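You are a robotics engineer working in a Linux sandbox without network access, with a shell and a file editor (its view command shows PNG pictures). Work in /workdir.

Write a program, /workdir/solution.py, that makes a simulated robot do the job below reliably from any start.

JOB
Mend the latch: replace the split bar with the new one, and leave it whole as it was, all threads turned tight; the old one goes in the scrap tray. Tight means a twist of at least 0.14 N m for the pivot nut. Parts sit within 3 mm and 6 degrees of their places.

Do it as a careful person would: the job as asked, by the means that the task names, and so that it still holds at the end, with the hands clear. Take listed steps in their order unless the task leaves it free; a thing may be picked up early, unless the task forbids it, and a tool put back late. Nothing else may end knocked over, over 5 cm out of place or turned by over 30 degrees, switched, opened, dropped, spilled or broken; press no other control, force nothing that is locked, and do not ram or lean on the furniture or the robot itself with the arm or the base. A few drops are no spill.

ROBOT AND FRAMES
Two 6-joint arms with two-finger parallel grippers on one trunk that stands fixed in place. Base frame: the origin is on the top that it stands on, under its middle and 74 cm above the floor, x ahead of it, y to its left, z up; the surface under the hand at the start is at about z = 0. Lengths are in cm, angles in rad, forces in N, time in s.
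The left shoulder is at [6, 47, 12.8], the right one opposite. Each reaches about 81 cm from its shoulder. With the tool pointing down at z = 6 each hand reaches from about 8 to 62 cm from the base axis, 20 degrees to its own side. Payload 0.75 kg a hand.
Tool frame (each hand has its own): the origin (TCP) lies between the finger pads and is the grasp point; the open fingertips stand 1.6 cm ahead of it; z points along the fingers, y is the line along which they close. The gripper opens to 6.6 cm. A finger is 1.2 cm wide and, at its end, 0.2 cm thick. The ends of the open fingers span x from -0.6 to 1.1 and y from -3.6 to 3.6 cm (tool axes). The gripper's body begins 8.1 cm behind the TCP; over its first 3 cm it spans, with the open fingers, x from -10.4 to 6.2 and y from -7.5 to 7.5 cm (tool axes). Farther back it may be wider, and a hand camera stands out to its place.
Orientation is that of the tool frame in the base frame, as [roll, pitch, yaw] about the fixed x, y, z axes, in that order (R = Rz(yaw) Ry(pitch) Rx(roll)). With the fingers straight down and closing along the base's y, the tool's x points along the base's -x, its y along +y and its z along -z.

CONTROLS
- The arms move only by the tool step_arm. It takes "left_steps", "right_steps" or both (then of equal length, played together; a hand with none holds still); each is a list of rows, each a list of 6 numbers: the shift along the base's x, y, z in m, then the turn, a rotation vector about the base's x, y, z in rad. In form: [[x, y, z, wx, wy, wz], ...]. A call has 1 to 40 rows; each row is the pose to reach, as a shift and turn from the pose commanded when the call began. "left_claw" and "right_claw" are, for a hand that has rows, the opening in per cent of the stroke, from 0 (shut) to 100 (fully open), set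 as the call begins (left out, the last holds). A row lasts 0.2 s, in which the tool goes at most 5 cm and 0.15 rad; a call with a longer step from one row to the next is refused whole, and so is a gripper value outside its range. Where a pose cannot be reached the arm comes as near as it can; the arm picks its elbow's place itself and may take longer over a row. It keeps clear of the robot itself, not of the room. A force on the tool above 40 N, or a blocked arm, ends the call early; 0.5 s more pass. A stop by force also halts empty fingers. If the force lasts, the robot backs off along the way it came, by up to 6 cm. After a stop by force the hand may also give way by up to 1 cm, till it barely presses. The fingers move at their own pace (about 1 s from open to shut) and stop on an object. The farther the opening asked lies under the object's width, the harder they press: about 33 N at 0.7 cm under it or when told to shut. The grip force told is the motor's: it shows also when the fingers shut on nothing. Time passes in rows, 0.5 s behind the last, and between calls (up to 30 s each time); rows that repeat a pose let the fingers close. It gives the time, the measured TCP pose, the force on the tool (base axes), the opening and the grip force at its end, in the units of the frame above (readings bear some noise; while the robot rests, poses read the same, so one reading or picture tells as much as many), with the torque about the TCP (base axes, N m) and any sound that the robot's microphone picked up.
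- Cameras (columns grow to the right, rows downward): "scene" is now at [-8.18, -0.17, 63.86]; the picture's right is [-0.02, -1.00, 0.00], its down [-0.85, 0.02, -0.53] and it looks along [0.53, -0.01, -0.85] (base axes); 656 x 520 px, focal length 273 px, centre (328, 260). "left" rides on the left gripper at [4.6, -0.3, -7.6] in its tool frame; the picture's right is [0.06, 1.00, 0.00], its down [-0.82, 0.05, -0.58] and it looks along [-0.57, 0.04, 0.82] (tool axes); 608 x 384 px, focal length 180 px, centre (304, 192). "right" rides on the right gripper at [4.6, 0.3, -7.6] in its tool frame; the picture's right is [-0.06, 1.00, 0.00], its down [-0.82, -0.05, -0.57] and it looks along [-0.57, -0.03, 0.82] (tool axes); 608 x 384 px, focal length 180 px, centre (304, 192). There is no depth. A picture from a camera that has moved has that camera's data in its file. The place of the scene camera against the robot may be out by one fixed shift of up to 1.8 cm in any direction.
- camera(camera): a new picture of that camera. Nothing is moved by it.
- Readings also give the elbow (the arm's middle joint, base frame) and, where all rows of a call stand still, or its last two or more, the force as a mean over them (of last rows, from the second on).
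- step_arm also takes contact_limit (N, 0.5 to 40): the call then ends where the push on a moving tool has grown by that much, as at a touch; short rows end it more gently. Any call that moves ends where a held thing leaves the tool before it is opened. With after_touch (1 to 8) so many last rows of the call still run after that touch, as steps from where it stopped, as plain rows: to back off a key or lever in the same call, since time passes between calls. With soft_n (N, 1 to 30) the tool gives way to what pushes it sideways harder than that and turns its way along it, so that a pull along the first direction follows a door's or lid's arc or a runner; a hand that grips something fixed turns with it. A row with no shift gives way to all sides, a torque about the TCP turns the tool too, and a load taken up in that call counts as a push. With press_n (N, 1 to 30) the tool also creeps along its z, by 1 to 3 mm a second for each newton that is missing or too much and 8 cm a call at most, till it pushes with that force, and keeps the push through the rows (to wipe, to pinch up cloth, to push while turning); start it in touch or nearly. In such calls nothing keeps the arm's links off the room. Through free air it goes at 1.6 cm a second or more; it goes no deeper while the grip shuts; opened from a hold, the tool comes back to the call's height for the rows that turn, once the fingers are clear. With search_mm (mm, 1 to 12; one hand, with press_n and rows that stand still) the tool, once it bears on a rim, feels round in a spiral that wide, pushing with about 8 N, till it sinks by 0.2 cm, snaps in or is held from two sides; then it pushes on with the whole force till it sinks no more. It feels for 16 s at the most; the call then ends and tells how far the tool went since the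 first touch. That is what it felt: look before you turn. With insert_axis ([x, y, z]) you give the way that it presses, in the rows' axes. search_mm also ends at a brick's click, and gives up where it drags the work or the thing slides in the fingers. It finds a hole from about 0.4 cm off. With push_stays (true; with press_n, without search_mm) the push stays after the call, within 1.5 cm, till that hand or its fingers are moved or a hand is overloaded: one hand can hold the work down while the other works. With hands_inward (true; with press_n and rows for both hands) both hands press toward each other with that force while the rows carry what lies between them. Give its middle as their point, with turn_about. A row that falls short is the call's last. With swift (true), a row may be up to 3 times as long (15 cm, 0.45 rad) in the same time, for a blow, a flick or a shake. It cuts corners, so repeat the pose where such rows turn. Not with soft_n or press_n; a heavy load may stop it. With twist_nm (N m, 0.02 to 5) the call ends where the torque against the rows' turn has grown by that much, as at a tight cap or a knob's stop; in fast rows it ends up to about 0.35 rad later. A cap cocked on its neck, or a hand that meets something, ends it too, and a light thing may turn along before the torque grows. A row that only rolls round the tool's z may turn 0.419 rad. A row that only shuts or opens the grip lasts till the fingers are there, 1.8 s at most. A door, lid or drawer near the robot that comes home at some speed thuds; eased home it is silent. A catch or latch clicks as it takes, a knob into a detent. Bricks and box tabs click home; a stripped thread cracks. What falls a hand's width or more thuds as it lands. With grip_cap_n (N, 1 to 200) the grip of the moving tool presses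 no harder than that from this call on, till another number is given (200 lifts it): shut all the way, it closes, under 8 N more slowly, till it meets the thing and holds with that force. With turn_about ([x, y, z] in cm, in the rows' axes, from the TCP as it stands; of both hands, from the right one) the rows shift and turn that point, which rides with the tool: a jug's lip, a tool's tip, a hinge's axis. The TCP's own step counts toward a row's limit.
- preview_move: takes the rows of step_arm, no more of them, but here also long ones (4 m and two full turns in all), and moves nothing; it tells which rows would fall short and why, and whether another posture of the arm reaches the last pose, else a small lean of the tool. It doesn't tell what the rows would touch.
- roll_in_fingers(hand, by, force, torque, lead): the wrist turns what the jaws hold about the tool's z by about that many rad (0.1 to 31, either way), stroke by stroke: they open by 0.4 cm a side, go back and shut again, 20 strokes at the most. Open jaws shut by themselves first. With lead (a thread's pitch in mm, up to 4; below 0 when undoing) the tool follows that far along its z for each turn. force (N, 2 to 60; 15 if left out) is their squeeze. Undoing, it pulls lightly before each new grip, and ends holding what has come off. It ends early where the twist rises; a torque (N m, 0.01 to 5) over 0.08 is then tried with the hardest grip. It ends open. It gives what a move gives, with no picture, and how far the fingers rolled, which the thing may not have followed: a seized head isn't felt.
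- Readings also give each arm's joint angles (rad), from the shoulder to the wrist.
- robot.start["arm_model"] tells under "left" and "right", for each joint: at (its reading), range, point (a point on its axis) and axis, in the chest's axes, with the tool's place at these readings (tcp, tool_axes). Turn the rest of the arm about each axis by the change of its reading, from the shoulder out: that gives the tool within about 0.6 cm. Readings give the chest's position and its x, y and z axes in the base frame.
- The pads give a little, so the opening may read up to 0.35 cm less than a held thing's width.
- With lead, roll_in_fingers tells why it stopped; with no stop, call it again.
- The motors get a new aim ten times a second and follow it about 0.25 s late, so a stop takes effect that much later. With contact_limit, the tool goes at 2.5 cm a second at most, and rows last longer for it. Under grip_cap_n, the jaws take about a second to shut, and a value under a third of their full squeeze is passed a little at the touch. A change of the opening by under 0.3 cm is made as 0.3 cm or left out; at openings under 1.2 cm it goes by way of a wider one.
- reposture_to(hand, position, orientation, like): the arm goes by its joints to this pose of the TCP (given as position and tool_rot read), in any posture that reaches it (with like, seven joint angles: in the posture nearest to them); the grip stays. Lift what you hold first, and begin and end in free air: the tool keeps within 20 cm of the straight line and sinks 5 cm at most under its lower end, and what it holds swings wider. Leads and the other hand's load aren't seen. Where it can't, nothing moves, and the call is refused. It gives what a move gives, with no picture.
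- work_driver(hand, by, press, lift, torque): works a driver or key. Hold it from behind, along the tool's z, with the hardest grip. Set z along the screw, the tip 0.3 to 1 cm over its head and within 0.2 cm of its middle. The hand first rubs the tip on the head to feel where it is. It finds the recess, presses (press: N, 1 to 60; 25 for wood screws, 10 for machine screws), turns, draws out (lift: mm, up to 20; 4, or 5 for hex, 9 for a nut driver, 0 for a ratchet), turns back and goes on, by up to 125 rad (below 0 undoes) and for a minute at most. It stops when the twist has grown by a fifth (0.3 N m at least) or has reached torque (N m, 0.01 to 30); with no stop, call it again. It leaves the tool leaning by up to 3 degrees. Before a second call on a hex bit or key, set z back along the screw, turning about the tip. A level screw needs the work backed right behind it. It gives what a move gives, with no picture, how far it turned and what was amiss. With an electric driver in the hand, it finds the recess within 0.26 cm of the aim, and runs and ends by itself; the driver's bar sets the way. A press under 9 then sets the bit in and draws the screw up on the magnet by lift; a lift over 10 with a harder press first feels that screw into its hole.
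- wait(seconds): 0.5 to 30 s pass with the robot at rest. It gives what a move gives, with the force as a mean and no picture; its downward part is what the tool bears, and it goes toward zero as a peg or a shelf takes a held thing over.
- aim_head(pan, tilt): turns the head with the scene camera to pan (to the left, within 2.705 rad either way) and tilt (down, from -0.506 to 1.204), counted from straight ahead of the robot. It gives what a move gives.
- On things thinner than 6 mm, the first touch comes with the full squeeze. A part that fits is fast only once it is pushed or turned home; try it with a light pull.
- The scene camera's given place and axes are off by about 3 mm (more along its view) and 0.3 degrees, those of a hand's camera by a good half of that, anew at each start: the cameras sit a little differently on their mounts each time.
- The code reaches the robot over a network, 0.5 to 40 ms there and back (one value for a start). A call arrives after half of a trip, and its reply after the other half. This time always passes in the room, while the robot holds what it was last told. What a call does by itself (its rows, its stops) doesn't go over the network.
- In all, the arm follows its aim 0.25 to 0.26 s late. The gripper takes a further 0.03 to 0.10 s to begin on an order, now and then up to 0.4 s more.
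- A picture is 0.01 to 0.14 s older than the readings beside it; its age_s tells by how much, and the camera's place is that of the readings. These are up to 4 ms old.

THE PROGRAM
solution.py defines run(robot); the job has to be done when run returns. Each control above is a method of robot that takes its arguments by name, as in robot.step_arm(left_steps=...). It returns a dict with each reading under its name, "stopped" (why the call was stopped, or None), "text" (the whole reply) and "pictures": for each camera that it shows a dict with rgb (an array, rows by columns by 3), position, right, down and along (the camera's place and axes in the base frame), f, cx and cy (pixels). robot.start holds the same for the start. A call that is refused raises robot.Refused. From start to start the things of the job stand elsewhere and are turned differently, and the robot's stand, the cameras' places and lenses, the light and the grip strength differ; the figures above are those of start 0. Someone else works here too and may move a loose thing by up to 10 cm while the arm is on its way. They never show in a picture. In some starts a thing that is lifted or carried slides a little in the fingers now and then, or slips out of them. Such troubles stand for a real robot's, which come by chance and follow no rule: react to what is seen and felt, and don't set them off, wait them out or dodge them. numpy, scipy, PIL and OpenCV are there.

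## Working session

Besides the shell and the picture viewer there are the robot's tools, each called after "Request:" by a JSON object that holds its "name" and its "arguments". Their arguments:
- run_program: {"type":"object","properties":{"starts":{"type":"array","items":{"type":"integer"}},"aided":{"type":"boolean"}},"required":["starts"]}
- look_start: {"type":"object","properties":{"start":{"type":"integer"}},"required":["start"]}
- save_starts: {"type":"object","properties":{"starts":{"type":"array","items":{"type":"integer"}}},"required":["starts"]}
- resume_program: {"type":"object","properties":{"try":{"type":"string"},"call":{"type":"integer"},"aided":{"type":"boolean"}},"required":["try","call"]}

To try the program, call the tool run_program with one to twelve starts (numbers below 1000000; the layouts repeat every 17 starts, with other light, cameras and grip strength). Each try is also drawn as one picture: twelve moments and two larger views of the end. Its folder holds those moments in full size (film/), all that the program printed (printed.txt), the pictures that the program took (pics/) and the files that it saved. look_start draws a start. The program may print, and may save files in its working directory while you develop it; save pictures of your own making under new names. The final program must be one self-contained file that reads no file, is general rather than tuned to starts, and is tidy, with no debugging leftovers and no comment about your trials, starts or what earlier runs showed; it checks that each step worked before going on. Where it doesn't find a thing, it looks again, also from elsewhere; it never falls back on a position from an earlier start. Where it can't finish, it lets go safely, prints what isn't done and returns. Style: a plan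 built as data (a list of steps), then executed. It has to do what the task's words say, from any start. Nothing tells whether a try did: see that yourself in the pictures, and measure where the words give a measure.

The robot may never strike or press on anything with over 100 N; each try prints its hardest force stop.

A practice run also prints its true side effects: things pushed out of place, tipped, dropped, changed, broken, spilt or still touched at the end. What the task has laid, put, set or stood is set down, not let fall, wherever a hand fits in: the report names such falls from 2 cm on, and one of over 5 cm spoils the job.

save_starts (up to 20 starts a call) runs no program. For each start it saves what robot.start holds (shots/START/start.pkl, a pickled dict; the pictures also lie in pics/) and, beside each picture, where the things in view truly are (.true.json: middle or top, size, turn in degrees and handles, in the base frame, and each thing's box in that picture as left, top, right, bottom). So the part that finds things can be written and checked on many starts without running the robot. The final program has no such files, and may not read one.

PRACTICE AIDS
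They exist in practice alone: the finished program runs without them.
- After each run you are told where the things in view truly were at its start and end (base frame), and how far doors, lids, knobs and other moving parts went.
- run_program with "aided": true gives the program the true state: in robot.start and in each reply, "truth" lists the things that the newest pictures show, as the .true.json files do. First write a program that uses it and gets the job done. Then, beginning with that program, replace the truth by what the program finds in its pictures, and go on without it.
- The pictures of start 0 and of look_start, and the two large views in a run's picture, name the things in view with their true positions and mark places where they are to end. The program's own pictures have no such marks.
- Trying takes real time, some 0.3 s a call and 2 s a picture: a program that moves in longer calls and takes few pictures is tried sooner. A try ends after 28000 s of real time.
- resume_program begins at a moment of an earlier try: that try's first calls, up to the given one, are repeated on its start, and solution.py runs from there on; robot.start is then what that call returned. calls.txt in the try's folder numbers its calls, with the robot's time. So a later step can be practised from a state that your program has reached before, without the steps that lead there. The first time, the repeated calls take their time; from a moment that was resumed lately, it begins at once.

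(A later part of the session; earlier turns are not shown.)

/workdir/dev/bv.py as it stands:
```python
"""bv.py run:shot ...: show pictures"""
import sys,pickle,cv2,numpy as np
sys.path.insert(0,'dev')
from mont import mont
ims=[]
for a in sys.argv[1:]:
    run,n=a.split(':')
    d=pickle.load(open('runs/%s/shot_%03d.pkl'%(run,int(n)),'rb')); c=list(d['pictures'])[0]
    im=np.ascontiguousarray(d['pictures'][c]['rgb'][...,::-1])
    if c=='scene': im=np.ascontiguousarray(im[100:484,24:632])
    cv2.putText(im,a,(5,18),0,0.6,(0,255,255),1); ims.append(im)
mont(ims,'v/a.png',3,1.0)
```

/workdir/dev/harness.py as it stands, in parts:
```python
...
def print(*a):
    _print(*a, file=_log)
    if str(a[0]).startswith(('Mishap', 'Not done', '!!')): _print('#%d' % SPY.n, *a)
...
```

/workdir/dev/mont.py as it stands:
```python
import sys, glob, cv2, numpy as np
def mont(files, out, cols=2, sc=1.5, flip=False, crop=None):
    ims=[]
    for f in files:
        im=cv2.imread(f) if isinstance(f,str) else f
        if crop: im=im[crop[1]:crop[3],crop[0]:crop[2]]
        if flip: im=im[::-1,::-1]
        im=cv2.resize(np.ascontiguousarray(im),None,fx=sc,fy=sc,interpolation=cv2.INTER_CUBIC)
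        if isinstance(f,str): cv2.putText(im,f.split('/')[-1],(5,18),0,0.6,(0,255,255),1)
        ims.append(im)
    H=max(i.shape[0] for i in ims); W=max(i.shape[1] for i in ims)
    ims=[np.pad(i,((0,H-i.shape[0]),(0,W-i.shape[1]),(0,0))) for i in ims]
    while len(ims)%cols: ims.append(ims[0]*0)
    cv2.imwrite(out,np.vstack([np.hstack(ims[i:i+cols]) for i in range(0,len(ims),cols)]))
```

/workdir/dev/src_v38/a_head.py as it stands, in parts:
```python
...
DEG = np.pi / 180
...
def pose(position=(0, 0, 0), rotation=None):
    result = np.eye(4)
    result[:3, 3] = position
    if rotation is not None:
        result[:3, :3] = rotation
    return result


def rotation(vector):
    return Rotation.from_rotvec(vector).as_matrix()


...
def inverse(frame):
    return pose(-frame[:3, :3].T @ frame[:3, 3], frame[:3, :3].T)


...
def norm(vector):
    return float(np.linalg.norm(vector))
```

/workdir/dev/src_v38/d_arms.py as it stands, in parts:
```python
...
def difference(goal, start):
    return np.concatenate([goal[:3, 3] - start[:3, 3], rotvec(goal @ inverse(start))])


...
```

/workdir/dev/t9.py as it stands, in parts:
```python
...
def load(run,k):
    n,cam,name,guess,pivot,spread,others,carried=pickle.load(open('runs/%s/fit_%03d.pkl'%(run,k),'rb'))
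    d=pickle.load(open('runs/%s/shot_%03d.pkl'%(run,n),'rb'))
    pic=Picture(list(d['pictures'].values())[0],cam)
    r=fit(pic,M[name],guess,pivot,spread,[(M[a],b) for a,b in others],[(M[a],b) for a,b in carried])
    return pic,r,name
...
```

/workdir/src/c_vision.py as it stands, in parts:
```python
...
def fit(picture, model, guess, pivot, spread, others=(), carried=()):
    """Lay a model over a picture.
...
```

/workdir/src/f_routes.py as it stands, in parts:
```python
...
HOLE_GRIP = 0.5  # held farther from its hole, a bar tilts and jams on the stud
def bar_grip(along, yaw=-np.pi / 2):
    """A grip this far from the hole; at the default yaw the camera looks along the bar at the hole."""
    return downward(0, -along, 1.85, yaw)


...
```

Request:
{"name": "run_program", "arguments": {"starts": [0,6,7,8,9,12,16], "aided": true}}

```text
start 0: the program ran to its end; ended at 731 s after 389 calls; force stops 0; side effects: none; picture: runs/039_start0/film.png
truly, at the start (base frame, cm): new bar middle [30.8, -11.5, 2.0], turned -176.0 degrees; latch staple middle [38.3, 2.0, 3.6], turned -90.0 degrees; latch keeper middle [35.0, -6.6, 3.6], turned -90.0 degrees; pivot nut middle [37.7, 18.0, 4.9], turned -90.0 degrees; split bar middle [37.7, 6.0, 4.2], turned -90.0 degrees; latch scrap top [36.7, -22.0, 0.4], turned -90.0 degrees; scrap tray middle [36.7, -22.0, 1.5], turned -90.0 degrees; latch leaflet middle [59.8, 11.9, 13.3], turned -89.0 degrees; front shoe middle [24.4, 47.1, 2.5], turned -90.0 degrees; shoe spring middle [26.3, 52.9, 1.4], turned -90.0 degrees; shoe spring middle [22.5, 52.9, 1.4], turned -90.0 degrees
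truly, at the end (base frame, cm): new bar middle [37.7, 6.0, 4.2], turned -90.0 degrees; latch staple middle [38.3, 2.0, 3.6], turned -90.0 degrees; latch keeper middle [35.0, -6.6, 3.6], turned -90.0 degrees; pivot nut middle [37.7, 18.0, 4.9], turned -171.0 degrees; split bar middle [37.6, -23.7, 2.4], turned -176.0 degrees; latch scrap top [36.7, -22.0, 0.4], turned -90.0 degrees; front shoe middle [24.4, 47.1, 2.5], turned -90.0 degrees; shoe spring middle [22.5, 52.9, 1.4], turned -90.0 degrees; shoe spring middle [26.3, 52.9, 1.4], turned -90.0 degrees; scrap tray middle [36.7, -22.0, 1.5], turned -90.0 degrees
#124 !! test drop of old bar at [18.  1.  8.]
#126 Mishap: the old bar slipped out of the left hand
#142 !! test drop of old bar at [ 37. -22.   9.]
#144 Mishap: the old bar slipped out of the right hand
#160 !! test drop of new bar at [22. -2.  8.]
#162 Mishap: the new bar slipped out of the right hand
#178 !! test drop of new bar at [24. -3.  7.]
#180 Mishap: the new bar slipped out of the right hand
ALL DONE [0, 0]

start 6: the program ran to its end; ended at 420 s after 218 calls; force stops 0; side effects: none; picture: runs/039_start6/film.png
truly, at the start (base frame, cm): new bar middle [12.5, -20.9, 2.0], turned -33.0 degrees; latch staple middle [38.3, -18.0, 3.6], turned -90.0 degrees; latch keeper middle [34.9, -26.6, 3.6], turned -90.0 degrees; pivot nut middle [37.7, -2.0, 4.9], turned -90.0 degrees; split bar middle [37.7, -14.0, 4.2], turned -90.0 degrees; latch scrap top [36.7, -42.0, 0.4], turned -90.0 degrees; scrap tray middle [36.7, -42.0, 1.5], turned -90.0 degrees; drum clamp plate middle [24.4, 54.8, 2.2], turned -90.0 degrees; setting plate middle [24.4, 60.0, 2.1], turned -90.0 degrees; shoe spring middle [26.3, 32.9,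 1.4], turned -90.0 degrees; shoe spring middle [22.5, 32.9, 1.4], turned -90.0 degrees; front shoe middle [24.4, 27.1, 2.5], turned -90.0 degrees
truly, at the end (base frame, cm): new bar middle [12.5, -20.9, 2.0], turned -33.0 degrees; latch staple middle [32.2, -15.0, 3.6], turned 0.0 degrees; latch keeper middle [34.9, -26.6, 3.6], turned -90.0 degrees; pivot nut middle [33.3, 0.5, 3.5], turned 157.0 degrees; split bar middle [29.5, -33.4, 1.4], turned 0.0 degrees; scrap tray middle [32.7, -40.4, 1.5], turned -90.0 degrees; front shoe middle [24.4, 27.1, 2.5], turned -90.0 degrees; shoe spring middle [22.5, 32.9, 1.4], turned -90.0 degrees; shoe spring middle [26.3, 32.9, 1.4], turned -90.0 degrees; drum clamp plate middle [24.4, 54.8, 2.2], turned -90.0 degrees; setting plate middle [24.4, 60.0, 2.1], turned -90.0 degrees; latch leaflet middle [57.5, -7.8, 13.3], turned -93.0 degrees
#120 !! test drop of old bar at [ 34. -36.  10.]
#122 Mishap: the old bar slipped out of the right hand
#132 Mishap: the fingers met something on their way to the left-tipped old bar
#140 Mishap: the fingers met something on their way to the left-tipped old bar
#148 Mishap: the fingers met something on their way to the left-tipped old bar
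#156 Mishap: the fingers met something on their way to the left-tipped old bar
#165 Mishap: the fingers met something on their way to the left-tipped old bar
#173 Mishap: the fingers met something on their way to the left-tipped old bar
#182 Mishap: the fingers met something on their way to the left-tipped old bar
#192 !! old bar went [ 33.6 -33.9   1.4] -> [ 33.1 -34.2   7.7] tilt 89
#192 !! tray went [ 36.7 -42.    1.5] -> [ 36.1 -41.2   6.6] tilt 20
#194 !! old bar went [ 33.1 -34.2   7.7] -> [ 31.4 -34.    8. ] tilt 89
#194 !! tray went [ 36.1 -41.2   6.6] -> [ 34.4 -41.    6.8] tilt 21
#194 Mishap: the left-tipped old bar does not come free
#201 !! old bar went [ 31.3 -33.9   9. ] -> [ 31.5 -33.7   1.4] tilt 90
#201 !! tray went [ 34.2 -40.9   7.6] -> [ 34.7 -40.7   1.5] tilt 0
#209 !! old bar went [ 31.5 -33.7   1.4] -> [ 31.1 -33.8   7.8] tilt 89
#209 !! tray went [ 34.7 -40.7   1.5] -> [ 34.1 -40.8   6.6] tilt 20
#211 !! old bar went [ 31.1 -33.8   7.8] -> [ 29.4 -33.4   8.2] tilt 88
#211 !! tray went [ 34.1 -40.8   6.6] -> [ 32.4 -40.4   6.9] tilt 21
#211 Mishap: the left-tipped old bar does not come free
#213 Mishap: the left-tipped old bar does not come free
#214 Mishap: the left-tipped old bar does not come free
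#218 Not done lay the split bar in the scrap tray

start 7: the program ran to its end; ended at 1145 s after 555 calls; force stops 0; side effects: none; picture: runs/039_start7/film.png
truly, at the start (base frame, cm): new bar middle [21.7, 11.0, 2.0], turned 92.0 degrees; latch staple middle [38.3, 2.0, 3.6], turned -90.0 degrees; latch keeper middle [34.9, -6.6, 3.6], turned -90.0 degrees; pivot nut middle [37.7, 18.0, 4.9], turned -90.0 degrees; split bar middle [37.7, 6.0, 4.2], turned -90.0 degrees; latch scrap top [36.7, -22.0, 0.4], turned -90.0 degrees; scrap tray middle [36.7, -22.0, 1.5], turned -90.0 degrees; latch leaflet middle [59.0, 11.0, 13.3], turned -89.0 degrees; front shoe middle [24.4, 47.1, 2.5], turned -90.0 degrees; shoe spring middle [26.3, 52.9, 1.4], turned -90.0 degrees; shoe spring middle [22.5, 52.9, 1.4], turned -90.0 degrees
truly, at the end (base frame, cm): new bar middle [37.7, 6.1, 4.2], turned -90.0 degrees; latch staple middle [38.3, 2.0, 3.6], turned -90.0 degrees; latch keeper middle [34.9, -6.6, 3.6], turned -90.0 degrees; pivot nut middle [37.7, 18.0, 4.9], turned 170.0 degrees; split bar middle [36.6, -21.7, 1.8], turned -179.0 degrees; latch scrap top [36.7, -22.0, 0.4], turned -90.0 degrees; front shoe middle [24.4, 47.1, 2.5], turned -90.0 degrees; shoe spring middle [26.3, 52.9, 1.4], turned -90.0 degrees; shoe spring middle [22.5, 52.9, 1.4], turned -90.0 degrees; scrap tray middle [36.7, -22.0, 1.5], turned -90.0 degrees; latch leaflet middle [59.0, 11.0, 13.3], turned -89.0 degrees
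#115 !! test drop of old bar at [29.  4.  8.]
#117 Mishap: the old bar slipped out of the left hand
#131 !! old bar went [24.6  3.4  1.4] -> [24.8  3.2  9.3] tilt 90
#133 !! old bar went [24.8  3.2  9.3] -> [ 37.1 -22.2  10.2] tilt 88
#139 !! old bar went [ 37.1 -22.3  10.2] -> [ 36.6 -21.7   1.8] tilt 90
#151 !! test drop of new bar at [20. 12.  8.]
#153 Mishap: the new bar slipped out of the left hand
#168 !! test drop of new bar at [28. 10.  8.]
#170 Mishap: the new bar slipped out of the left hand
#174 !! nut went [33.9 20.9  3.5] -> [24.9 32.2  1.8] tilt 126
#179 Mishap: the new bar is not where it was
#227 Mishap: the new bar does not go on
#263 Mishap: the new bar does not go on
#269 Mishap: the new bar does not come free
#288 Mishap: the new bar does not come free
#289 Mishap: the new bar does not come free
#290 Mishap: the new bar does not come free
#305 !! new bar went [35.  10.4  3.6] -> [34.6 10.6  8.6] tilt 89
#307 !! new bar went [34.6 10.6  8.6] -> [15.3  3.9  9.5] tilt 48
#313 !! new bar went [15.3  3.9  9.5] -> [16.6  3.8  2. ] tilt 0
#412 Mishap: the nut is not where it was
#419 Mishap: what seemed to be the nut is the leaning nut
#429 !! nut went [24.9 32.2  1.8] -> [25.  32.2  9.7] tilt 126
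#431 !! nut went [25.  32.2  9.7] -> [23.9 19.3  9.3] tilt 126
#436 !! nut went [23.9 19.3  9.3] -> [23.7 19.4  1.8] tilt 126
#445 !! nut went [23.7 19.4  1.8] -> [23.8 19.2  9.8] tilt 126
#448 !! nut went [23.8 19.2  9.8] -> [24.3 15.9  7.8] tilt 36
#454 !! nut went [24.3 15.9  7.8] -> [23.  14.6  1.3] tilt 0
ALL DONE [1, -1]

start 8: the program ran to its end; ended at 743 s after 396 calls; force stops 0; side effects: none; picture: runs/039_start8/film.png
truly, at the start (base frame, cm): new bar middle [19.8, -2.2, 2.0], turned -67.0 degrees; latch staple middle [38.3, -13.0, 3.6], turned -90.0 degrees; latch keeper middle [34.9, -21.6, 3.6], turned -90.0 degrees; pivot nut middle [37.7, 3.0, 4.9], turned -90.0 degrees; split bar middle [37.7, -9.0, 4.2], turned -90.0 degrees; latch scrap top [36.7, -37.0, 0.4], turned -90.0 degrees; shoe spring middle [26.3, 37.9, 1.4], turned -90.0 degrees; shoe spring middle [22.5, 37.9, 1.4], turned -90.0 degrees; front shoe middle [24.4, 32.1, 2.5], turned -90.0 degrees; scrap tray middle [36.7, -37.0, 1.5], turned -90.0 degrees
truly, at the end (base frame, cm): new bar middle [37.8, -8.9, 4.2], turned -90.0 degrees; latch staple middle [38.3, -13.0, 3.6], turned -90.0 degrees; latch keeper middle [34.9, -21.6, 3.6], turned -90.0 degrees; pivot nut middle [37.7, 3.0, 4.9], turned 140.0 degrees; split bar middle [36.8, -37.2, 1.8], turned -1.0 degrees; latch scrap top [36.7, -37.0, 0.4], turned -90.0 degrees; front shoe middle [24.4, 32.1, 2.5], turned -90.0 degrees; shoe spring middle [26.3, 37.9, 1.4], turned -90.0 degrees; shoe spring middle [22.5, 37.9, 1.4], turned -90.0 degrees; scrap tray middle [36.7, -37.0, 1.5], turned -90.0 degrees; drum clamp plate middle [24.4, 59.8, 2.2], turned -90.0 degrees; setting plate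 middle [24.4, 65.0, 2.1], turned -90.0 degrees
#119 !! test drop of old bar at [37. -9.  8.]
#121 Mishap: the old bar slipped out of the left hand
#128 Mishap: the left-tipped old bar has moved
#139 !! old bar went [39.2 -9.6  3.6] -> [39.1 -9.5  9.4] tilt 90
#141 !! old bar went [39.1 -9.5  9.4] -> [ 36.2 -36.3  10.5] tilt 88
#148 !! old bar went [ 36.3 -36.3  10.5] -> [ 36.8 -37.2   1.8] tilt 90
#160 !! test drop of new bar at [25. -3.  8.]
#162 Mishap: the new bar slipped out of the left hand
#178 !! test drop of new bar at [24. -5.  8.]
#180 Mishap: the new bar slipped out of the left hand
ALL DONE [0, 0]

start 9: the program ran to its end; ended at 757 s after 395 calls; force stops 0; side effects: none; picture: runs/039_start9/film.png
truly, at the start (base frame, cm): new bar middle [22.4, -12.0, 2.0], turned -2.0 degrees; latch staple middle [38.3, 2.0, 3.6], turned -90.0 degrees; latch keeper middle [35.0, -6.6, 3.6], turned -90.0 degrees; pivot nut middle [37.7, 18.0, 4.9], turned -90.0 degrees; split bar middle [37.7, 6.0, 4.2], turned -90.0 degrees; latch scrap top [36.7, -22.0, 0.4], turned -90.0 degrees; scrap tray middle [36.7, -22.0, 1.5], turned -90.0 degrees; latch leaflet middle [59.1, 13.0, 13.3], turned -92.0 degrees; front shoe middle [24.4, 47.1, 2.5], turned -90.0 degrees
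truly, at the end (base frame, cm): new bar middle [37.6, 6.1, 4.2], turned -90.0 degrees; latch staple middle [38.3, 2.0, 3.6], turned -90.0 degrees; latch keeper middle [35.0, -6.6, 3.6], turned -90.0 degrees; pivot nut middle [37.7, 18.0, 4.9], turned 140.0 degrees; split bar middle [36.9, -21.9, 2.4], turned -179.0 degrees; latch scrap top [36.7, -22.1, 0.4], turned -90.0 degrees; front shoe middle [24.4, 47.1, 2.5], turned -90.0 degrees; shoe spring middle [26.3, 52.9, 1.4], turned -90.0 degrees; shoe spring middle [22.5, 52.9, 1.4], turned -90.0 degrees; scrap tray middle [36.7, -22.1, 1.5], turned -90.0 degrees; latch leaflet middle [59.1, 13.0, 13.3], turned -92.0 degrees
#118 !! test drop of old bar at [23.  7.  8.]
#120 Mishap: the old bar slipped out of the left hand
#137 !! test drop of old bar at [26.  2.  9.]
#139 Mishap: the old bar slipped out of the right hand
#175 !! test drop of new bar at [ 22. -12.   8.]
#177 Mishap: the new bar slipped out of the right hand
#192 !! test drop of new bar at [ 22. -12.   8.]
#194 Mishap: the new bar slipped out of the right hand
ALL DONE [0, 0]

start 12: the program ran to its end; ended at 888 s after 450 calls; force stops 0; side effects: none; picture: runs/039_start12/film.png
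truly, at the start (base frame, cm): new bar middle [15.4, 3.5, 2.0], turned -57.0 degrees; latch staple middle [38.3, -8.0, 3.6], turned -90.0 degrees; latch keeper middle [34.9, -16.6, 3.6], turned -90.0 degrees; pivot nut middle [37.7, 8.0, 4.9], turned -90.0 degrees; split bar middle [37.7, -4.0, 4.2], turned -90.0 degrees; latch scrap top [36.7, -32.0, 0.4], turned -90.0 degrees; scrap tray middle [36.7, -32.0, 1.5], turned -90.0 degrees; latch leaflet middle [56.9, 0.9, 13.3], turned -88.0 degrees; front shoe middle [24.4, 37.1, 2.5], turned -90.0 degrees; shoe spring middle [26.3, 42.9, 1.4], turned -90.0 degrees; shoe spring middle [22.5, 42.9, 1.4], turned -90.0 degrees
truly, at the end (base frame, cm): new bar middle [37.7, -4.0, 4.2], turned -90.0 degrees; latch staple middle [38.3, -8.0, 3.6], turned -90.0 degrees; latch keeper middle [34.9, -16.6, 3.6], turned -90.0 degrees; pivot nut middle [37.7, 8.0, 4.9], turned 140.0 degrees; split bar middle [35.9, -31.7, 1.8], turned 178.0 degrees; latch scrap top [36.6, -31.5, 0.4], turned -92.0 degrees; front shoe middle [24.4, 37.1, 2.5], turned -90.0 degrees; shoe spring middle [26.3, 42.9, 1.4], turned -90.0 degrees; shoe spring middle [22.5, 42.9, 1.4], turned -90.0 degrees; scrap tray middle [36.6, -31.5, 1.5], turned -92.0 degrees; drum clamp plate middle [24.4, 64.8, 2.2], turned -90.0 degrees
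#124 !! test drop of old bar at [35. -3.  8.]
#126 Mishap: the old bar slipped out of the left hand
#138 Mishap: the left-tipped old bar has moved
#146 !! old bar went [39.1 -3.6  3.6] -> [38.8 -3.7  8.9] tilt 91
#148 !! old bar went [38.8 -3.7  8.9] -> [ 35.6 -31.4  10.8] tilt 90
#154 !! old bar went [ 35.6 -31.5  10.8] -> [ 35.9 -31.7   1.8] tilt 90
#166 !! test drop of new bar at [29. -1.  8.]
#168 Mishap: the new bar slipped out of the left hand
#182 Mishap: the fingers met something on their way to the right-tipped new bar
#190 Mishap: the fingers met something on their way to the right-tipped new bar
#202 !! new bar went [27.5 -1.   1.4] -> [27.3 -0.6  7.7] tilt 92
#204 !! new bar went [27.3 -0.6  7.7] -> [26.7 -1.8  9.8] tilt 88
#206 !! new bar went [26.7 -1.8  9.8] -> [15.2 -0.8  9.7] tilt 46
#214 !! new bar went [15.2 -0.8  9.7] -> [16.3 -0.9  2. ] tilt 0
#226 !! test drop of new bar at [36. -3.  8.]
#228 Mishap: the new bar slipped out of the left hand
#244 !! new bar went [35.8 -5.4  3.6] -> [35.9 -5.2  9.2] tilt 90
#246 !! new bar went [35.9 -5.2  9.2] -> [15.5 -4.1 10.7] tilt 49
#254 !! new bar went [15.5 -4.1 10.7] -> [16.5 -3.9  2. ] tilt 0
ALL DONE [0, 0]

start 16: the program ran to its end; ended at 785 s after 379 calls; force stops 0; side effects: none; picture: runs/039_start16/film.png
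truly, at the start (base frame, cm): new bar middle [17.4, -6.2, 2.0], turned 128.0 degrees; latch staple middle [38.3, -18.0, 3.6], turned -90.0 degrees; latch keeper middle [34.9, -26.6, 3.6], turned -90.0 degrees; pivot nut middle [37.7, -2.0, 4.9], turned -90.0 degrees; split bar middle [37.7, -14.0, 4.2], turned -90.0 degrees; latch scrap top [36.7, -42.0, 0.4], turned -90.0 degrees; scrap tray middle [36.7, -42.0, 1.5], turned -90.0 degrees; shoe spring middle [26.3, 32.9, 1.4], turned -90.0 degrees; shoe spring middle [22.5, 32.9, 1.4], turned -90.0 degrees; front shoe middle [24.4, 27.1, 2.5], turned -90.0 degrees; latch leaflet middle [59.8, -11.0, 13.3], turned -98.0 degrees
truly, at the end (base frame, cm): new bar middle [37.7, -14.0, 4.2], turned -90.0 degrees; latch staple middle [38.3, -18.0, 3.6], turned -90.0 degrees; latch keeper middle [34.9, -26.6, 3.6], turned -90.0 degrees; pivot nut middle [37.7, -2.0, 4.9], turned -34.0 degrees; split bar middle [36.6, -41.9, 2.4], turned -179.0 degrees; latch scrap top [36.9, -42.1, 0.4], turned -90.0 degrees; front shoe middle [24.4, 27.1, 2.5], turned -90.0 degrees; shoe spring middle [22.5, 32.9, 1.4], turned -90.0 degrees; shoe spring middle [26.3, 32.9, 1.4], turned -90.0 degrees; scrap tray middle [36.9, -42.1, 1.5], turned -90.0 degrees; drum clamp plate middle [24.4, 54.8, 2.2], turned -90.0 degrees; setting plate middle [24.4, 60.0, 2.1], turned -90.0 degrees
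#121 !! test drop of old bar at [ 38. -20.   8.]
#123 Mishap: the old bar slipped out of the right hand
#137 !! test drop of old bar at [ 34. -36.   9.]
#139 Mishap: the old bar slipped out of the right hand
#167 !! test drop of new bar at [ 33. -12.   8.]
#169 Mishap: the new bar slipped out of the right hand
#183 !! test drop of new bar at [ 22. -19.   9.]
#185 Mishap: the new bar slipped out of the right hand
ALL DONE [0, 0]
```

```bash
cd /workdir && mkdir -p dev/src_v39 && cp src/*.py dev/src_v39/ && python3 dev/l.py 039_start7 168 230 "new bar" 170 | grep -v "fit.*bar sup 0.[0-5]" | grep -E "camera|Mishap|stopped|limit|fit|claw" | head -80
```

```text
#169 l t312 4x[0.76 -0.06 -0.04 -0.01 0.01 0.21] {claw: 55.15} p [35.86,19.25,9.63] r [3.138,0.019,1.238] F [-3.4,3.5,0.9] w 3.65
#170 l t313 1x[0 0 0 0 0 0.] {claw: 0.0} p [36.01,19.25,9.63] r [3.138,0.016,1.239] F [-5.3,4.8,-0.8] w 0.0
Mishap: the new bar slipped out of the left hand
#171 l t314 1x[0 0 0 0 0 0.] {claw: 65.15} p [36.01,19.21,9.64] r [3.14,0.019,1.243] F [-2.4,3.0,-0.8] w 4.33
#173 l t318 12x[-3.5 -12.64 8.16 0 0.06 0.95] {claw: 100.0} p [33.09,6.62,19.6] r [-3.126,-0.006,2.199] F [-5.4,8.4,-4.2] w 6.59
#174 camera left new bar[27.1,11.8,3.5] y-116.0 t13
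   fit124 new bar sup 0.63 ext 98 at [26.63 12.53 3.49] yaw 154.5 tilt 11.4
   fit131 new bar sup 0.61 ext 56 at [28.37 17.17 0.57] yaw -24.2 tilt 4.0
   fit160 upturned new bar sup 0.87 ext 96 at [26.84 13.59 0.28] yaw 155.5 tilt 3.4
   fit161 upturned new bar sup 0.90 ext 98 at [26.85 13.25 1.24] yaw 154.7 tilt 10.6
   fit162 upturned new bar sup 0.91 ext 99 at [26.84 13.24 1.22] yaw 154.7 tilt 10.6
   fit163 upturned new bar sup 0.87 ext 95 at [26.84 13.59 0.28] yaw -24.5 tilt 3.5
   fit164 upturned new bar sup 0.91 ext 98 at [26.84 13.23 1.2] yaw -25.3 tilt 10.6
   fit165 upturned new bar sup 0.91 ext 98 at [26.84 13.23 1.2] yaw -25.3 tilt 10.6
   fit170 upturned new bar sup 0.62 ext 64 at [29.31 18.75 0.27] yaw -25.3 tilt 3.7
   fit171 upturned new bar sup 0.62 ext 65 at [29.3 18.74 0.27] yaw 154.7 tilt 3.7
#177 camera scene new bar[27.1,11.8,3.5] y-116.0 t13
   fit173 new bar sup 0.77 ext 50 at [26.65 12.14 -0.01] yaw 152.7 tilt 0.6
   fit174 new bar sup 0.75 ext 66 at [25.36 11.68 2.59] yaw 156.2 tilt 11.4
   fit175 new bar sup 0.85 ext 54 at [26.7 12.25 -0.01] yaw -27.3 tilt 0.8
   fit176 new bar sup 0.81 ext 69 at [25.7 12.41 2.75] yaw -24.0 tilt 11.6
   fit177 new bar sup 0.63 ext 45 at [27.61 13.97 -0.04] yaw 152.7 tilt 0.8
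   fit178 new bar sup 0.77 ext 50 at [26.6 12.07 -0.01] yaw 152.9 tilt 0.7
   fit179 left-tipped new bar sup 0.63 ext 45 at [27.24 11.84 -0.01] yaw -27.3 tilt 9.7
   fit191 right-tipped new bar sup 0.60 ext 51 at [26.29 12.11 2.67] yaw -25.9 tilt 13.9
   fit201 upturned new bar sup 0.82 ext 64 at [25.71 12.19 0.01] yaw 152.3 tilt 1.2
   fit202 upturned new bar sup 0.81 ext 66 at [25.89 12.83 0.51] yaw 156.1 tilt 11.5
   fit203 upturned new bar sup 0.85 ext 69 at [25.81 12.78 0.55] yaw 155.8 tilt 10.3
   fit204 upturned new bar sup 0.81 ext 64 at [25.7 12.2 0.01] yaw -27.7 tilt 1.0
   fit205 upturned new bar sup 0.81 ext 66 at [25.95 12.84 0.37] yaw -23.9 tilt 11.5
#178 l t363 21x[0.54 -27.35 -18.05 0.01 -0.05 -2.06] {claw: 65.15} p [25.31,8.44,7.02] r [3.131,0.01,1.14] F [0.6,-0.1,2.1] w 4.29
#179 camera left new bar[27.1,11.8,3.5] y-116.0 t13
   fit214 board sup 0.75 ext 103 at [36.58 18.85 0.03] yaw 0.8 tilt 0.4
   fit215 board sup 0.78 ext 106 at [35.97 19.21 0.93] yaw 1.2 tilt 1.8
   fit226 new bar sup 0.64 ext 54 at [28.71 17.53 1.11] yaw 154.8 tilt 2.2
   fit228 new bar sup 0.64 ext 54 at [28.71 17.53 1.12] yaw -25.2 tilt 2.1
   fit231 new bar sup 0.73 ext 130 at [27.67 14.95 1.61] yaw 154.3 tilt 9.6
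   fit255 upturned new bar sup 0.95 ext 128 at [27.14 13.03 -0.92] yaw 154.3 tilt 8.8
   fit256 upturned new bar sup 0.92 ext 123 at [26.73 12.29 -0.61] yaw 154.2 tilt 11.9
   fit257 upturned new bar sup 0.92 ext 123 at [26.74 12.31 -0.61] yaw 154.2 tilt 11.9
   fit258 upturned new bar sup 0.65 ext 77 at [25.46 12.12 -0.93] yaw -24.9 tilt 9.0
   fit259 upturned new bar sup 0.88 ext 77 at [26.75 12.1 -0.6] yaw -26.2 tilt 13.5
   fit262 upturned new bar sup 0.60 ext 119 at [23.52 5.42 -1.19] yaw -25.6 tilt 8.2
   fit264 upturned new bar sup 0.65 ext 94 at [28.57 18.17 -0.7] yaw 155.0 tilt 5.9
   fit266 upturned new bar sup 0.65 ext 92 at [28.59 18.21 -0.72] yaw -25.0 tilt 5.8
Mishap: the new bar is not where it was
#181 l t383 12x[3.29 1.75 9.43 -0.02 0.06 1.03] {claw: 100.0} p [28.42,9.97,20.15] r [-3.124,0.0,2.152] F [-1.5,1.6,-4.1] w 6.59
#182 camera left new bar[27.1,11.8,3.5] y-116.0 t13
   fit271 new bar sup 0.64 ext 101 at [26.08 12.36 0.37] yaw -25.4 tilt 1.0
   fit272 new bar sup 0.78 ext 105 at [26.28 12.61 2.81] yaw -26.1 tilt 11.4
   fit273 new bar sup 0.69 ext 117 at [26.43 13.14 1.31] yaw 154.6 tilt 0.6
   fit274 new bar sup 0.75 ext 137 at [25.88 12.01 2.18] yaw 154.6 tilt 11.3
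   fit283 new bar sup 0.71 ext 98 at [27.62 15.43 3.29] yaw 153.8 tilt 10.9
   fit284 new bar sup 0.73 ext 139 at [25.97 11.8 2.67] yaw 153.5 tilt 11.9
   fit308 upturned new bar sup 0.81 ext 134 at [26.01 12.23 0.48] yaw 154.4 tilt 2.7
   fit309 upturned new bar sup 0.90 ext 134 at [26.12 12.42 -0.25] yaw 154.5 tilt 11.5
   fit310 upturned new bar sup 0.89 ext 134 at [26.12 12.42 -0.26] yaw 154.6 tilt 11.5
   fit311 upturned new bar sup 0.81 ext 133 at [26.01 12.23 0.48] yaw -25.6 tilt 2.7
   fit312 upturned new bar sup 0.89 ext 132 at [26.12 12.42 -0.26] yaw -25.5 tilt 11.5
   fit313 upturned new bar sup 0.89 ext 132 at [26.12 12.42 -0.26] yaw -25.4 tilt 11.5
   fit317 upturned new bar sup 0.61 ext 91 at [23.29 6.43 -0.31] yaw -25.4 tilt 8.4
   fit318 upturned new bar sup 0.68 ext 102 at [29.27 19.01 0.34] yaw 154.3 tilt 1.0
   fit319 upturned new bar sup 0.62 ext 71 at [28.75 18.7 1.54] yaw 154.5 tilt 4.0
   fit320 upturned new bar sup 0.68 ext 99 at [29.27 19.02 0.26] yaw -25.7 tilt 1.0
#183 l t405 13x[3.19 12.35 -7.83 0.19 -0.12 -0.99] {claw: 65.15} p [31.52,22.17,13.02] r [3.053,-0.136,1.177] F [3.0,-3.9,0.0] w 4.29
#184 camera left new bar[27.1,11.8,3.5] y-116.0 t13
   fit323 new bar sup 0.63 ext 68 at [26.22 12.82 2.8] yaw -24.8 tilt 9.8
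   fit324 new bar sup 0.81 ext 117 at [26.16 12.66 2.14] yaw -25.4 tilt 7.2
#188 camera left new bar[27.1,11.8,3.5] y-116.0 t13
   fit326 new bar sup 0.71 ext 86 at [26.27 12.62 2.06] yaw -25.5 tilt 6.9
   fit327 new bar sup 0.75 ext 86 at [26.29 12.6 1.93] yaw -25.8 tilt 7.0
   fit328 new bar sup 0.78 ext 105 at [26.35 12.35 1.42] yaw -25.8 tilt 10.0
   fit329 new bar sup 0.75 ext 89 at [26.41 12.64 1.99] yaw -26.2 tilt 9.2
   fit331 new bar sup 0.65 ext 66 at [26.1 12.18 0.7] yaw 155.1 tilt 5.0
   fit332 new bar sup 0.72 ext 84 at [26.34 12.64 1.99] yaw 154.2 tilt 7.7
   fit344 new bar sup 0.75 ext 86 at [26.39 12.59 1.96] yaw 153.9 tilt 8.8
   fit345 new bar sup 0.76 ext 87 at [26.37 12.56 1.94] yaw 153.9 tilt 8.6
   fit374 upturned new bar sup 0.79 ext 79 at [26.54 12.45 0.05] yaw 154.0 tilt 6.0
   fit375 upturned new bar sup 0.87 ext 87 at [26.76 12.79 -0.49] yaw 153.8 tilt 9.3
   fit376 upturned new bar sup 0.85 ext 85 at [26.7 12.86 -0.49] yaw 154.0 tilt 8.6
```

```bash
cd /workdir && python3 dev/l.py 039_start6 124 141 "split bar" 230 | grep -v "fit.*bar sup 0.[0-7]"; python3 dev/bv.py 039_start6:129 039_start6:137 039_start6:192 039_start7:174 039_start7:179 039_start7:269
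```

```text
#124 r t228 8x[13.3 0.37 9.82 -0.01 0 0.16] {claw: 100.0} p [38.55,-41.6,19.51] r [3.124,-0.03,-2.969] F [-4.6,0.5,-1.9] w 6.61
#125 camera right split bar[33.6,-33.9,1.4] y1.0 t90
   fit52 left-tipped old bar sup 0.92 ext 83 at [34.13 -33.92 -0.12] yaw 90.9 tilt 3.2
#126 r t249 8x[-9.92 6.62 -11.44 -0.03 -0.01 -0.15] {claw: 56.06} p [28.94,-35.21,8.86] r [-3.129,-0.011,-3.119] F [0.3,-0.9,3.2] w 3.71
#127 camera right split bar[33.6,-33.9,1.4] y1.0 t90
   fit88 board sup 0.57 ext 59 at [38.18 -1.95 -0.25] yaw 0.0 tilt 0.3
   fit89 board sup 0.70 ext 73 at [37.69 -1.9 -1.01] yaw 0.3 tilt 7.3
   fit90 left-tipped old bar sup 0.90 ext 107 at [34.27 -33.91 -0.25] yaw 90.3 tilt 0.1
#128 r t250 3x[0.24 -0.19 -2.94 0.05 0 -0.02] p [29.23,-35.11,5.84] r [3.116,-0.012,-3.133] F [-0.5,1.9,2.1] w 3.71
#129 camera right split bar[33.6,-33.9,1.4] y1.0 t90
   fit91 board sup 0.50 ext 40 at [38.06 -1.9 -0.04] yaw 0.2 tilt 0.2
   fit92 board sup 0.53 ext 44 at [38.12 -1.81 -0.47] yaw 0.3 tilt 1.3
   fit93 left-tipped old bar sup 0.88 ext 112 at [34.41 -33.89 -0.34] yaw 90.3 tilt 0.1
#130 r t252 8x[0.01 -0.14 -3.67 0.01 0 0.] {'contact_limit': 12} p [29.17,-35.19,4.66] r [3.11,-0.014,-3.133] F [1.8,1.4,-0.2] w 3.71 ["stopped in row 4 : the force on the tool changed by as much as was asked
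#131 r t254 6x[-0.12 -0.26 -2.75 0 0.01 0.] {'contact_limit': 12} p [29.12,-35.19,4.66] r [3.109,-0.016,-3.131] F [0.8,-0.2,3.3] w 3.71 ["stopped in row 2 : the force on the tool changed by as much as was asked
#132 r t255 6x[-0.07 -0.26 -2.75 0 0.01 -0.] {'contact_limit': 12} p [29.13,-35.19,4.66] r [3.109,-0.016,-3.133] F [1.4,-0.1,3.1] w 3.71 ["stopped in row 2 : the force on the tool changed by as much as was asked
Mishap: the fingers met something on their way to the left-tipped old bar
#133 r t256 4x[0.2 0.06 6.81 0.01 -0.01 -0.] p [29.23,-35.21,11.1] r [3.11,-0.017,-3.128] F [0.0,-0.8,-3.9] w 3.71
#134 r t258 6x[8.86 -0.2 -3.6 -0.01 0.02 0.] {claw: 56.06} p [38.38,-35.29,7.96] r [3.103,-0.01,-3.133] F [0.3,0.6,2.6] w 3.71
#135 camera right split bar[33.6,-33.9,1.4] y1.0 t90
   fit95 left-tipped old bar sup 0.82 ext 99 at [34.14 -33.82 -0.36] yaw 91.1 tilt 0.0
   fit96 left-tipped old bar sup 0.89 ext 102 at [34.17 -33.85 -0.34] yaw 91.1 tilt 1.3
#136 r t259 2x[-0.42 0.34 -2.47 -0.01 0.01 0.] p [38.07,-35.01,5.57] r [3.114,-0.019,-3.133] F [0.4,0.1,1.4] w 3.71
#137 camera right split bar[33.6,-33.9,1.4] y1.0 t90
   fit98 left-tipped old bar sup 0.80 ext 101 at [34.2 -33.78 -0.39] yaw 90.6 tilt 0.0
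   fit99 left-tipped old bar sup 0.86 ext 105 at [34.24 -33.76 -0.38] yaw 90.6 tilt 1.7
   fit116 left-tipped old bar sup 0.87 ext 106 at [34.24 -33.8 -0.35] yaw 90.6 tilt 1.4
#138 r t274 8x[-0.02 -0.05 -3.52 0 0.01 0.01] {'contact_limit': 12} p [37.87,-35.06,4.64] r [3.117,-0.026,-3.131] F [3.5,0.3,2.3] w 3.71 ["stopped in row 4 : the force on the tool changed by as much as was asked
#139 r t275 6x[0.05 -0.32 -2.8 0 0.01 -0.] {'contact_limit': 12} p [37.87,-35.06,4.64] r [3.117,-0.026,-3.131] F [-1.3,0.5,2.5] w 3.71 ["stopped in row 3 : the force on the tool changed by as much as was asked
#140 r t276 6x[0.05 -0.32 -2.8 0 0.01 -0.] {'contact_limit': 12} p [37.86,-35.07,4.64] r [3.116,-0.021,-3.129] F [-1.7,-0.4,0.2] w 3.71 ["stopped in row 2 : the force on the tool changed by as much as was asked
Mishap: the fingers met something on their way to the left-tipped old bar
#141 r t278 4x[0.2 0.04 7. 0 -0.02 -0.] p [37.9,-35.08,10.8] r [3.12,-0.03,-3.126] F [-0.6,-0.6,-3.9] w 3.71
```

View /workdir/v/a.png

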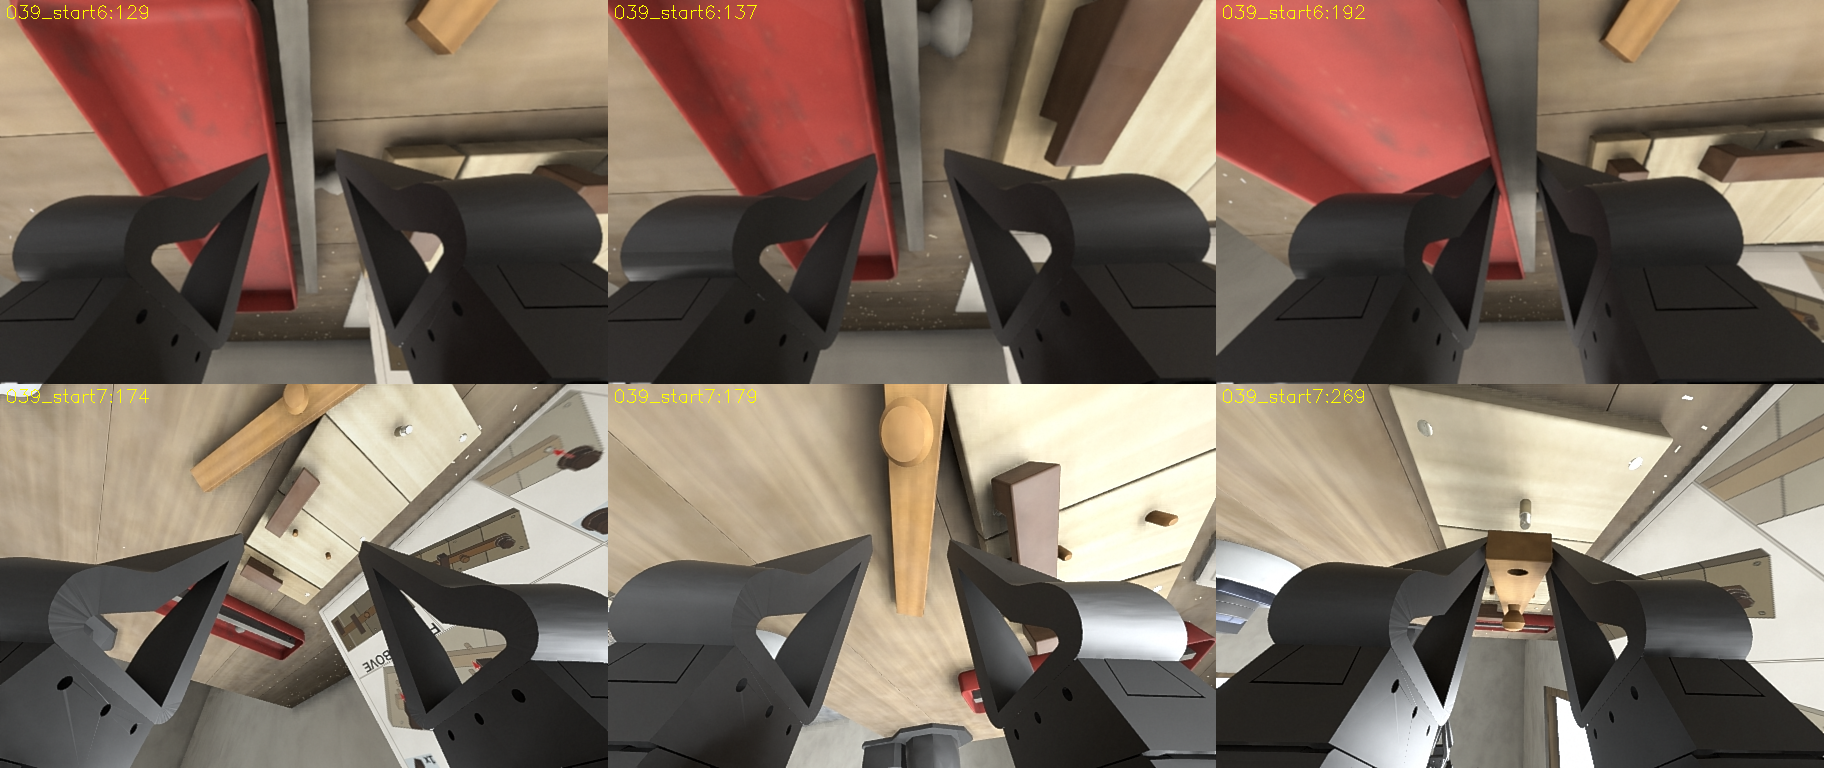

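```bash
cd /workdir && python3 dev/l.py 039_start7 188 292 "new bar" 150 | grep -vE "^ +fit" | grep -E "camera|Mishap|stopped|limit" | cut -c1-150 | head -70
```

```text
#188 camera left new bar[27.1,11.8,3.5] y-116.0 t13
#189 l t433 10x[-0.27 0.49 -5.57 0.02 0.01 0.] {'contact_limit': 12} p [31.97,22.15,4.18] r [-3.135,-0.104,1.171] F [1.8,-1.2,2.5] w 4.29
#191 l t437 11x[0.33 -0.4 6.47 -0.02 -0.02 -0.01] {'contact_limit': 20} p [31.9,22.28,9.31] r [-3.135,-0.11,1.169] F [0.6,0.3,-3.7] w 2.74
#192 camera left new bar[27.0,12.0,7.7] y-116.0 t12
#193 l t439 3x[0.29 1.41 -0.35 -0.18 0.08 -0.] {'contact_limit': 20} p [32.4,23.17,9.51] r [-3.14,0.1,1.166] F [4.6,-4.0,-1.9] w 2.74
#194 camera left new bar[27.3,12.9,10.0] y-117.0 t2
#196 camera left new bar[38.8,6.3,9.7] y-84.0 t1
#198 camera left new bar[38.8,6.0,7.9] y-84.0 t1
#211 camera left new bar[38.7,5.9,4.9] y-85.0 t3
#213 camera left new bar[38.7,5.9,4.9] y-85.0 t3
#218 camera left new bar[38.7,6.0,4.5] y-85.0 t1
#220 camera left new bar[38.7,6.0,4.5] y-85.0 t1
#222 camera left new bar[38.7,6.1,4.5] y-85.0 t1
#224 camera left new bar[38.8,6.0,4.6] y-85.0 t1
#226 camera left new bar[38.7,6.0,4.5] y-85.0 t1
Mishap: the new bar does not go on
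#228 l t486 10x[0.42 -0.3 6.69 -0.02 -0.02 0.01] {'contact_limit': 20} p [37.69,17.59,8.64] r [-3.121,0.112,1.721] F [0.8,-0.5,-5.6] w 2.74
#229 camera left new bar[38.8,6.1,9.0] y-85.0 t3
#230 l t488 2x[-0.44 1.32 0.22 -0.02 0 -0.] {'contact_limit': 20} p [37.51,18.54,9.29] r [-3.124,0.141,1.723] F [5.9,-5.6,-1.2] w 2.74
#231 camera left new bar[38.6,7.0,9.8] y-85.0 t1
#233 camera left new bar[38.9,6.2,10.1] y-84.0 t0
#235 camera left new bar[38.9,6.0,8.1] y-84.0 t1
#247 camera left new bar[38.6,5.9,4.9] y-85.0 t3
#249 camera left new bar[38.6,5.9,4.9] y-85.0 t3
#251 camera left new bar[38.6,5.9,4.9] y-85.0 t3
#253 camera left new bar[38.5,5.9,4.9] y-86.0 t3
#258 camera left new bar[38.5,6.0,4.6] y-86.0 t2
#260 camera left new bar[38.8,6.0,4.7] y-85.0 t2
#262 camera left new bar[38.5,6.1,4.7] y-86.0 t2
Mishap: the new bar does not go on
#264 l t529 10x[0.28 -0.18 5.57 -0.01 -0.01 0.01] {'contact_limit': 20} p [37.37,17.87,7.57] r [-3.115,0.159,1.709] F [-0.3,0.6,-5.2] w 2.74 ['heard: 
#265 camera left new bar[38.3,6.2,6.5] y-86.0 t10
#266 l t531 3x[-0.46 1.49 1.18 -0.16 -0.02 -0.] {'contact_limit': 20} p [37.27,18.87,9.21] r [-3.121,0.323,1.712] F [6.0,-4.7,-1.8] w 2.74
#267 camera left new bar[38.1,7.1,7.5] y-86.0 t13
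#268 l t533 3x[-0.06 1.15 -0.12 -0.15 -0.01 0.] {'contact_limit': 20} p [37.22,19.93,9.14] r [-3.108,0.477,1.726] F [5.7,-3.7,-1.5] w 2.74
#269 camera left new bar[38.1,8.0,7.8] y-85.0 t11
Mishap: the new bar does not come free
#270 camera left new bar[38.1,8.0,7.8] y-85.0 t11
#271 l t537 20x[-0.15 0.12 -10.08 0.02 0.02 0.] {'contact_limit': 10} p [37.26,19.95,5.91] r [-3.107,0.485,1.731] F [0.4,-0.8,0.2] w 2.74 ["stopped in
#275 camera left new bar[38.1,8.0,5.6] y-85.0 t6
#277 camera left new bar[38.1,8.0,5.6] y-85.0 t6
#280 camera left new bar[38.1,8.0,5.6] y-85.0 t6
#281 l t570 10x[-0.1 0.44 -4.69 0.01 0 0.01] {'contact_limit': 12} p [36.92,19.47,5.55] r [-3.121,-0.099,1.705] F [0.5,-0.4,2.3] w 4.29
#283 l t574 8x[0.29 -0.33 5.15 -0.02 -0.02 -0.01] {'contact_limit': 20} p [36.78,19.6,9.21] r [-3.115,-0.11,1.71] F [-0.5,0.1,-5.1] w 2.74
#284 camera left new bar[37.8,8.2,7.5] y-85.0 t15
#285 l t576 4x[-0.38 1.5 -0.61 -0.23 -0.04 0.01] {'contact_limit': 20} p [36.77,20.63,9.13] r [-3.13,0.138,1.712] F [6.4,-6.1,-0.9] w 2.74
#286 camera left new bar[37.7,9.0,7.5] y-85.0 t14
#287 l t578 4x[-0.09 1.2 -0.28 -0.25 -0.02 0.01] {'contact_limit': 20} p [36.57,21.91,9.01] r [-3.113,0.385,1.726] F [5.6,-4.4,-2.5] w 2.74
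#288 camera left new bar[37.5,10.1,7.4] y-85.0 t14
Mishap: the new bar does not come free
#289 camera left new bar[37.5,10.1,7.4] y-85.0 t14
Mishap: the new bar does not come free
#290 camera left new bar[37.5,10.1,7.4] y-85.0 t14
Mishap: the new bar does not come free
#291 camera left new bar[37.5,10.1,7.4] y-85.0 t14
#292 l t584 20x[-0.21 0.15 -9.74 0.01 0.01 0.] {'contact_limit': 10} p [36.76,21.79,4.18] r [-3.124,0.407,1.732] F [-1.2,-0.4,2.4] w 2.74 ["stopped in
```

```bash
cd /workdir && cat > dev/depth.py <<'EOF'
import sys,re,pickle,glob,numpy as np
exec('\n'.join(open(f).read() for f in sorted(glob.glob('src/*.py'))))
for pre in sys.argv[1].split(','):
  for run in sorted(glob.glob('runs/'+pre+'*')):
    log=open(run+'/log.txt').read(); out=[]
    for m in re.finditer(r'fit(\d+) (new bar) sup (\S+) ext (\S+) at \[([^]]*)\] yaw (\S+) tilt (\S+) change \[([^]]*)\] \[([^]]*)\]',log):
        k=int(m[1])
        if float(m[3])<0.6 or float(m[5].split()[2])<6.4: continue
        n,cam,name,guess,pivot,spread,others,carried=pickle.load(open('%s/fit_%03d.pkl'%(run,k),'rb'))
        if pivot[2,2]>0: continue
        ch=np.r_[np.array(m[8].split(),float),np.array(m[9].split(),float)*DEG]
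        place=pivot@pose(ch[:3],rotation(ch[3:]))@inverse(pivot)@guess
        miss=difference(inverse(place)@pivot,bar_grip(HOLE_GRIP))
        if norm(miss[:2])<2: out.append('%.2f/%.0f'%(miss[2],norm(miss[3:])/DEG))
    print(run[5:],' '.join(out[:12]))
EOF
python3 dev/depth.py 030,036,039
```

```text
030_start20 -0.30/2 -0.31/2 -0.26/2 -0.29/2 -0.28/2
030_start32 -0.19/1
030_start37 0.03/2
030_start40 -0.03/1 -0.03/1
030_start41 -0.20/2 -0.21/2 -0.26/2
030_start42 0.03/1
030_start43 -0.04/2 -0.03/2
030_start44 -0.29/1 -0.33/1
030_start45 -0.38/1
030_start46 0.12/2 0.14/2
030_start47 -0.07/2 -0.06/2
030_start50 -0.08/1 -0.09/1
036_start1 0.01/1
036_start10 -0.06/0 -0.10/1
036_start13 -0.21/2 -0.22/1 -0.24/1
036_start15 -0.26/1
036_start3 
036_start5 -0.18/1 -0.18/1
039_start0 -0.03/1 -0.06/1
039_start12 -0.16/1 -0.12/1 -0.13/1 -0.17/1
039_start16 -0.12/1 -0.14/1 -0.42/4 -0.15/0 -0.15/1
039_start6 
039_start7 -0.19/0 -0.22/0 -0.19/1 -0.37/6 -0.38/6 -0.39/6 -0.41/7 -0.43/9 -0.42/9 0.05/1 0.03/1
039_start8 -0.17/1 -0.05/2 -0.15/1 -0.21/1
039_start9 0.08/1 0.08/1
```

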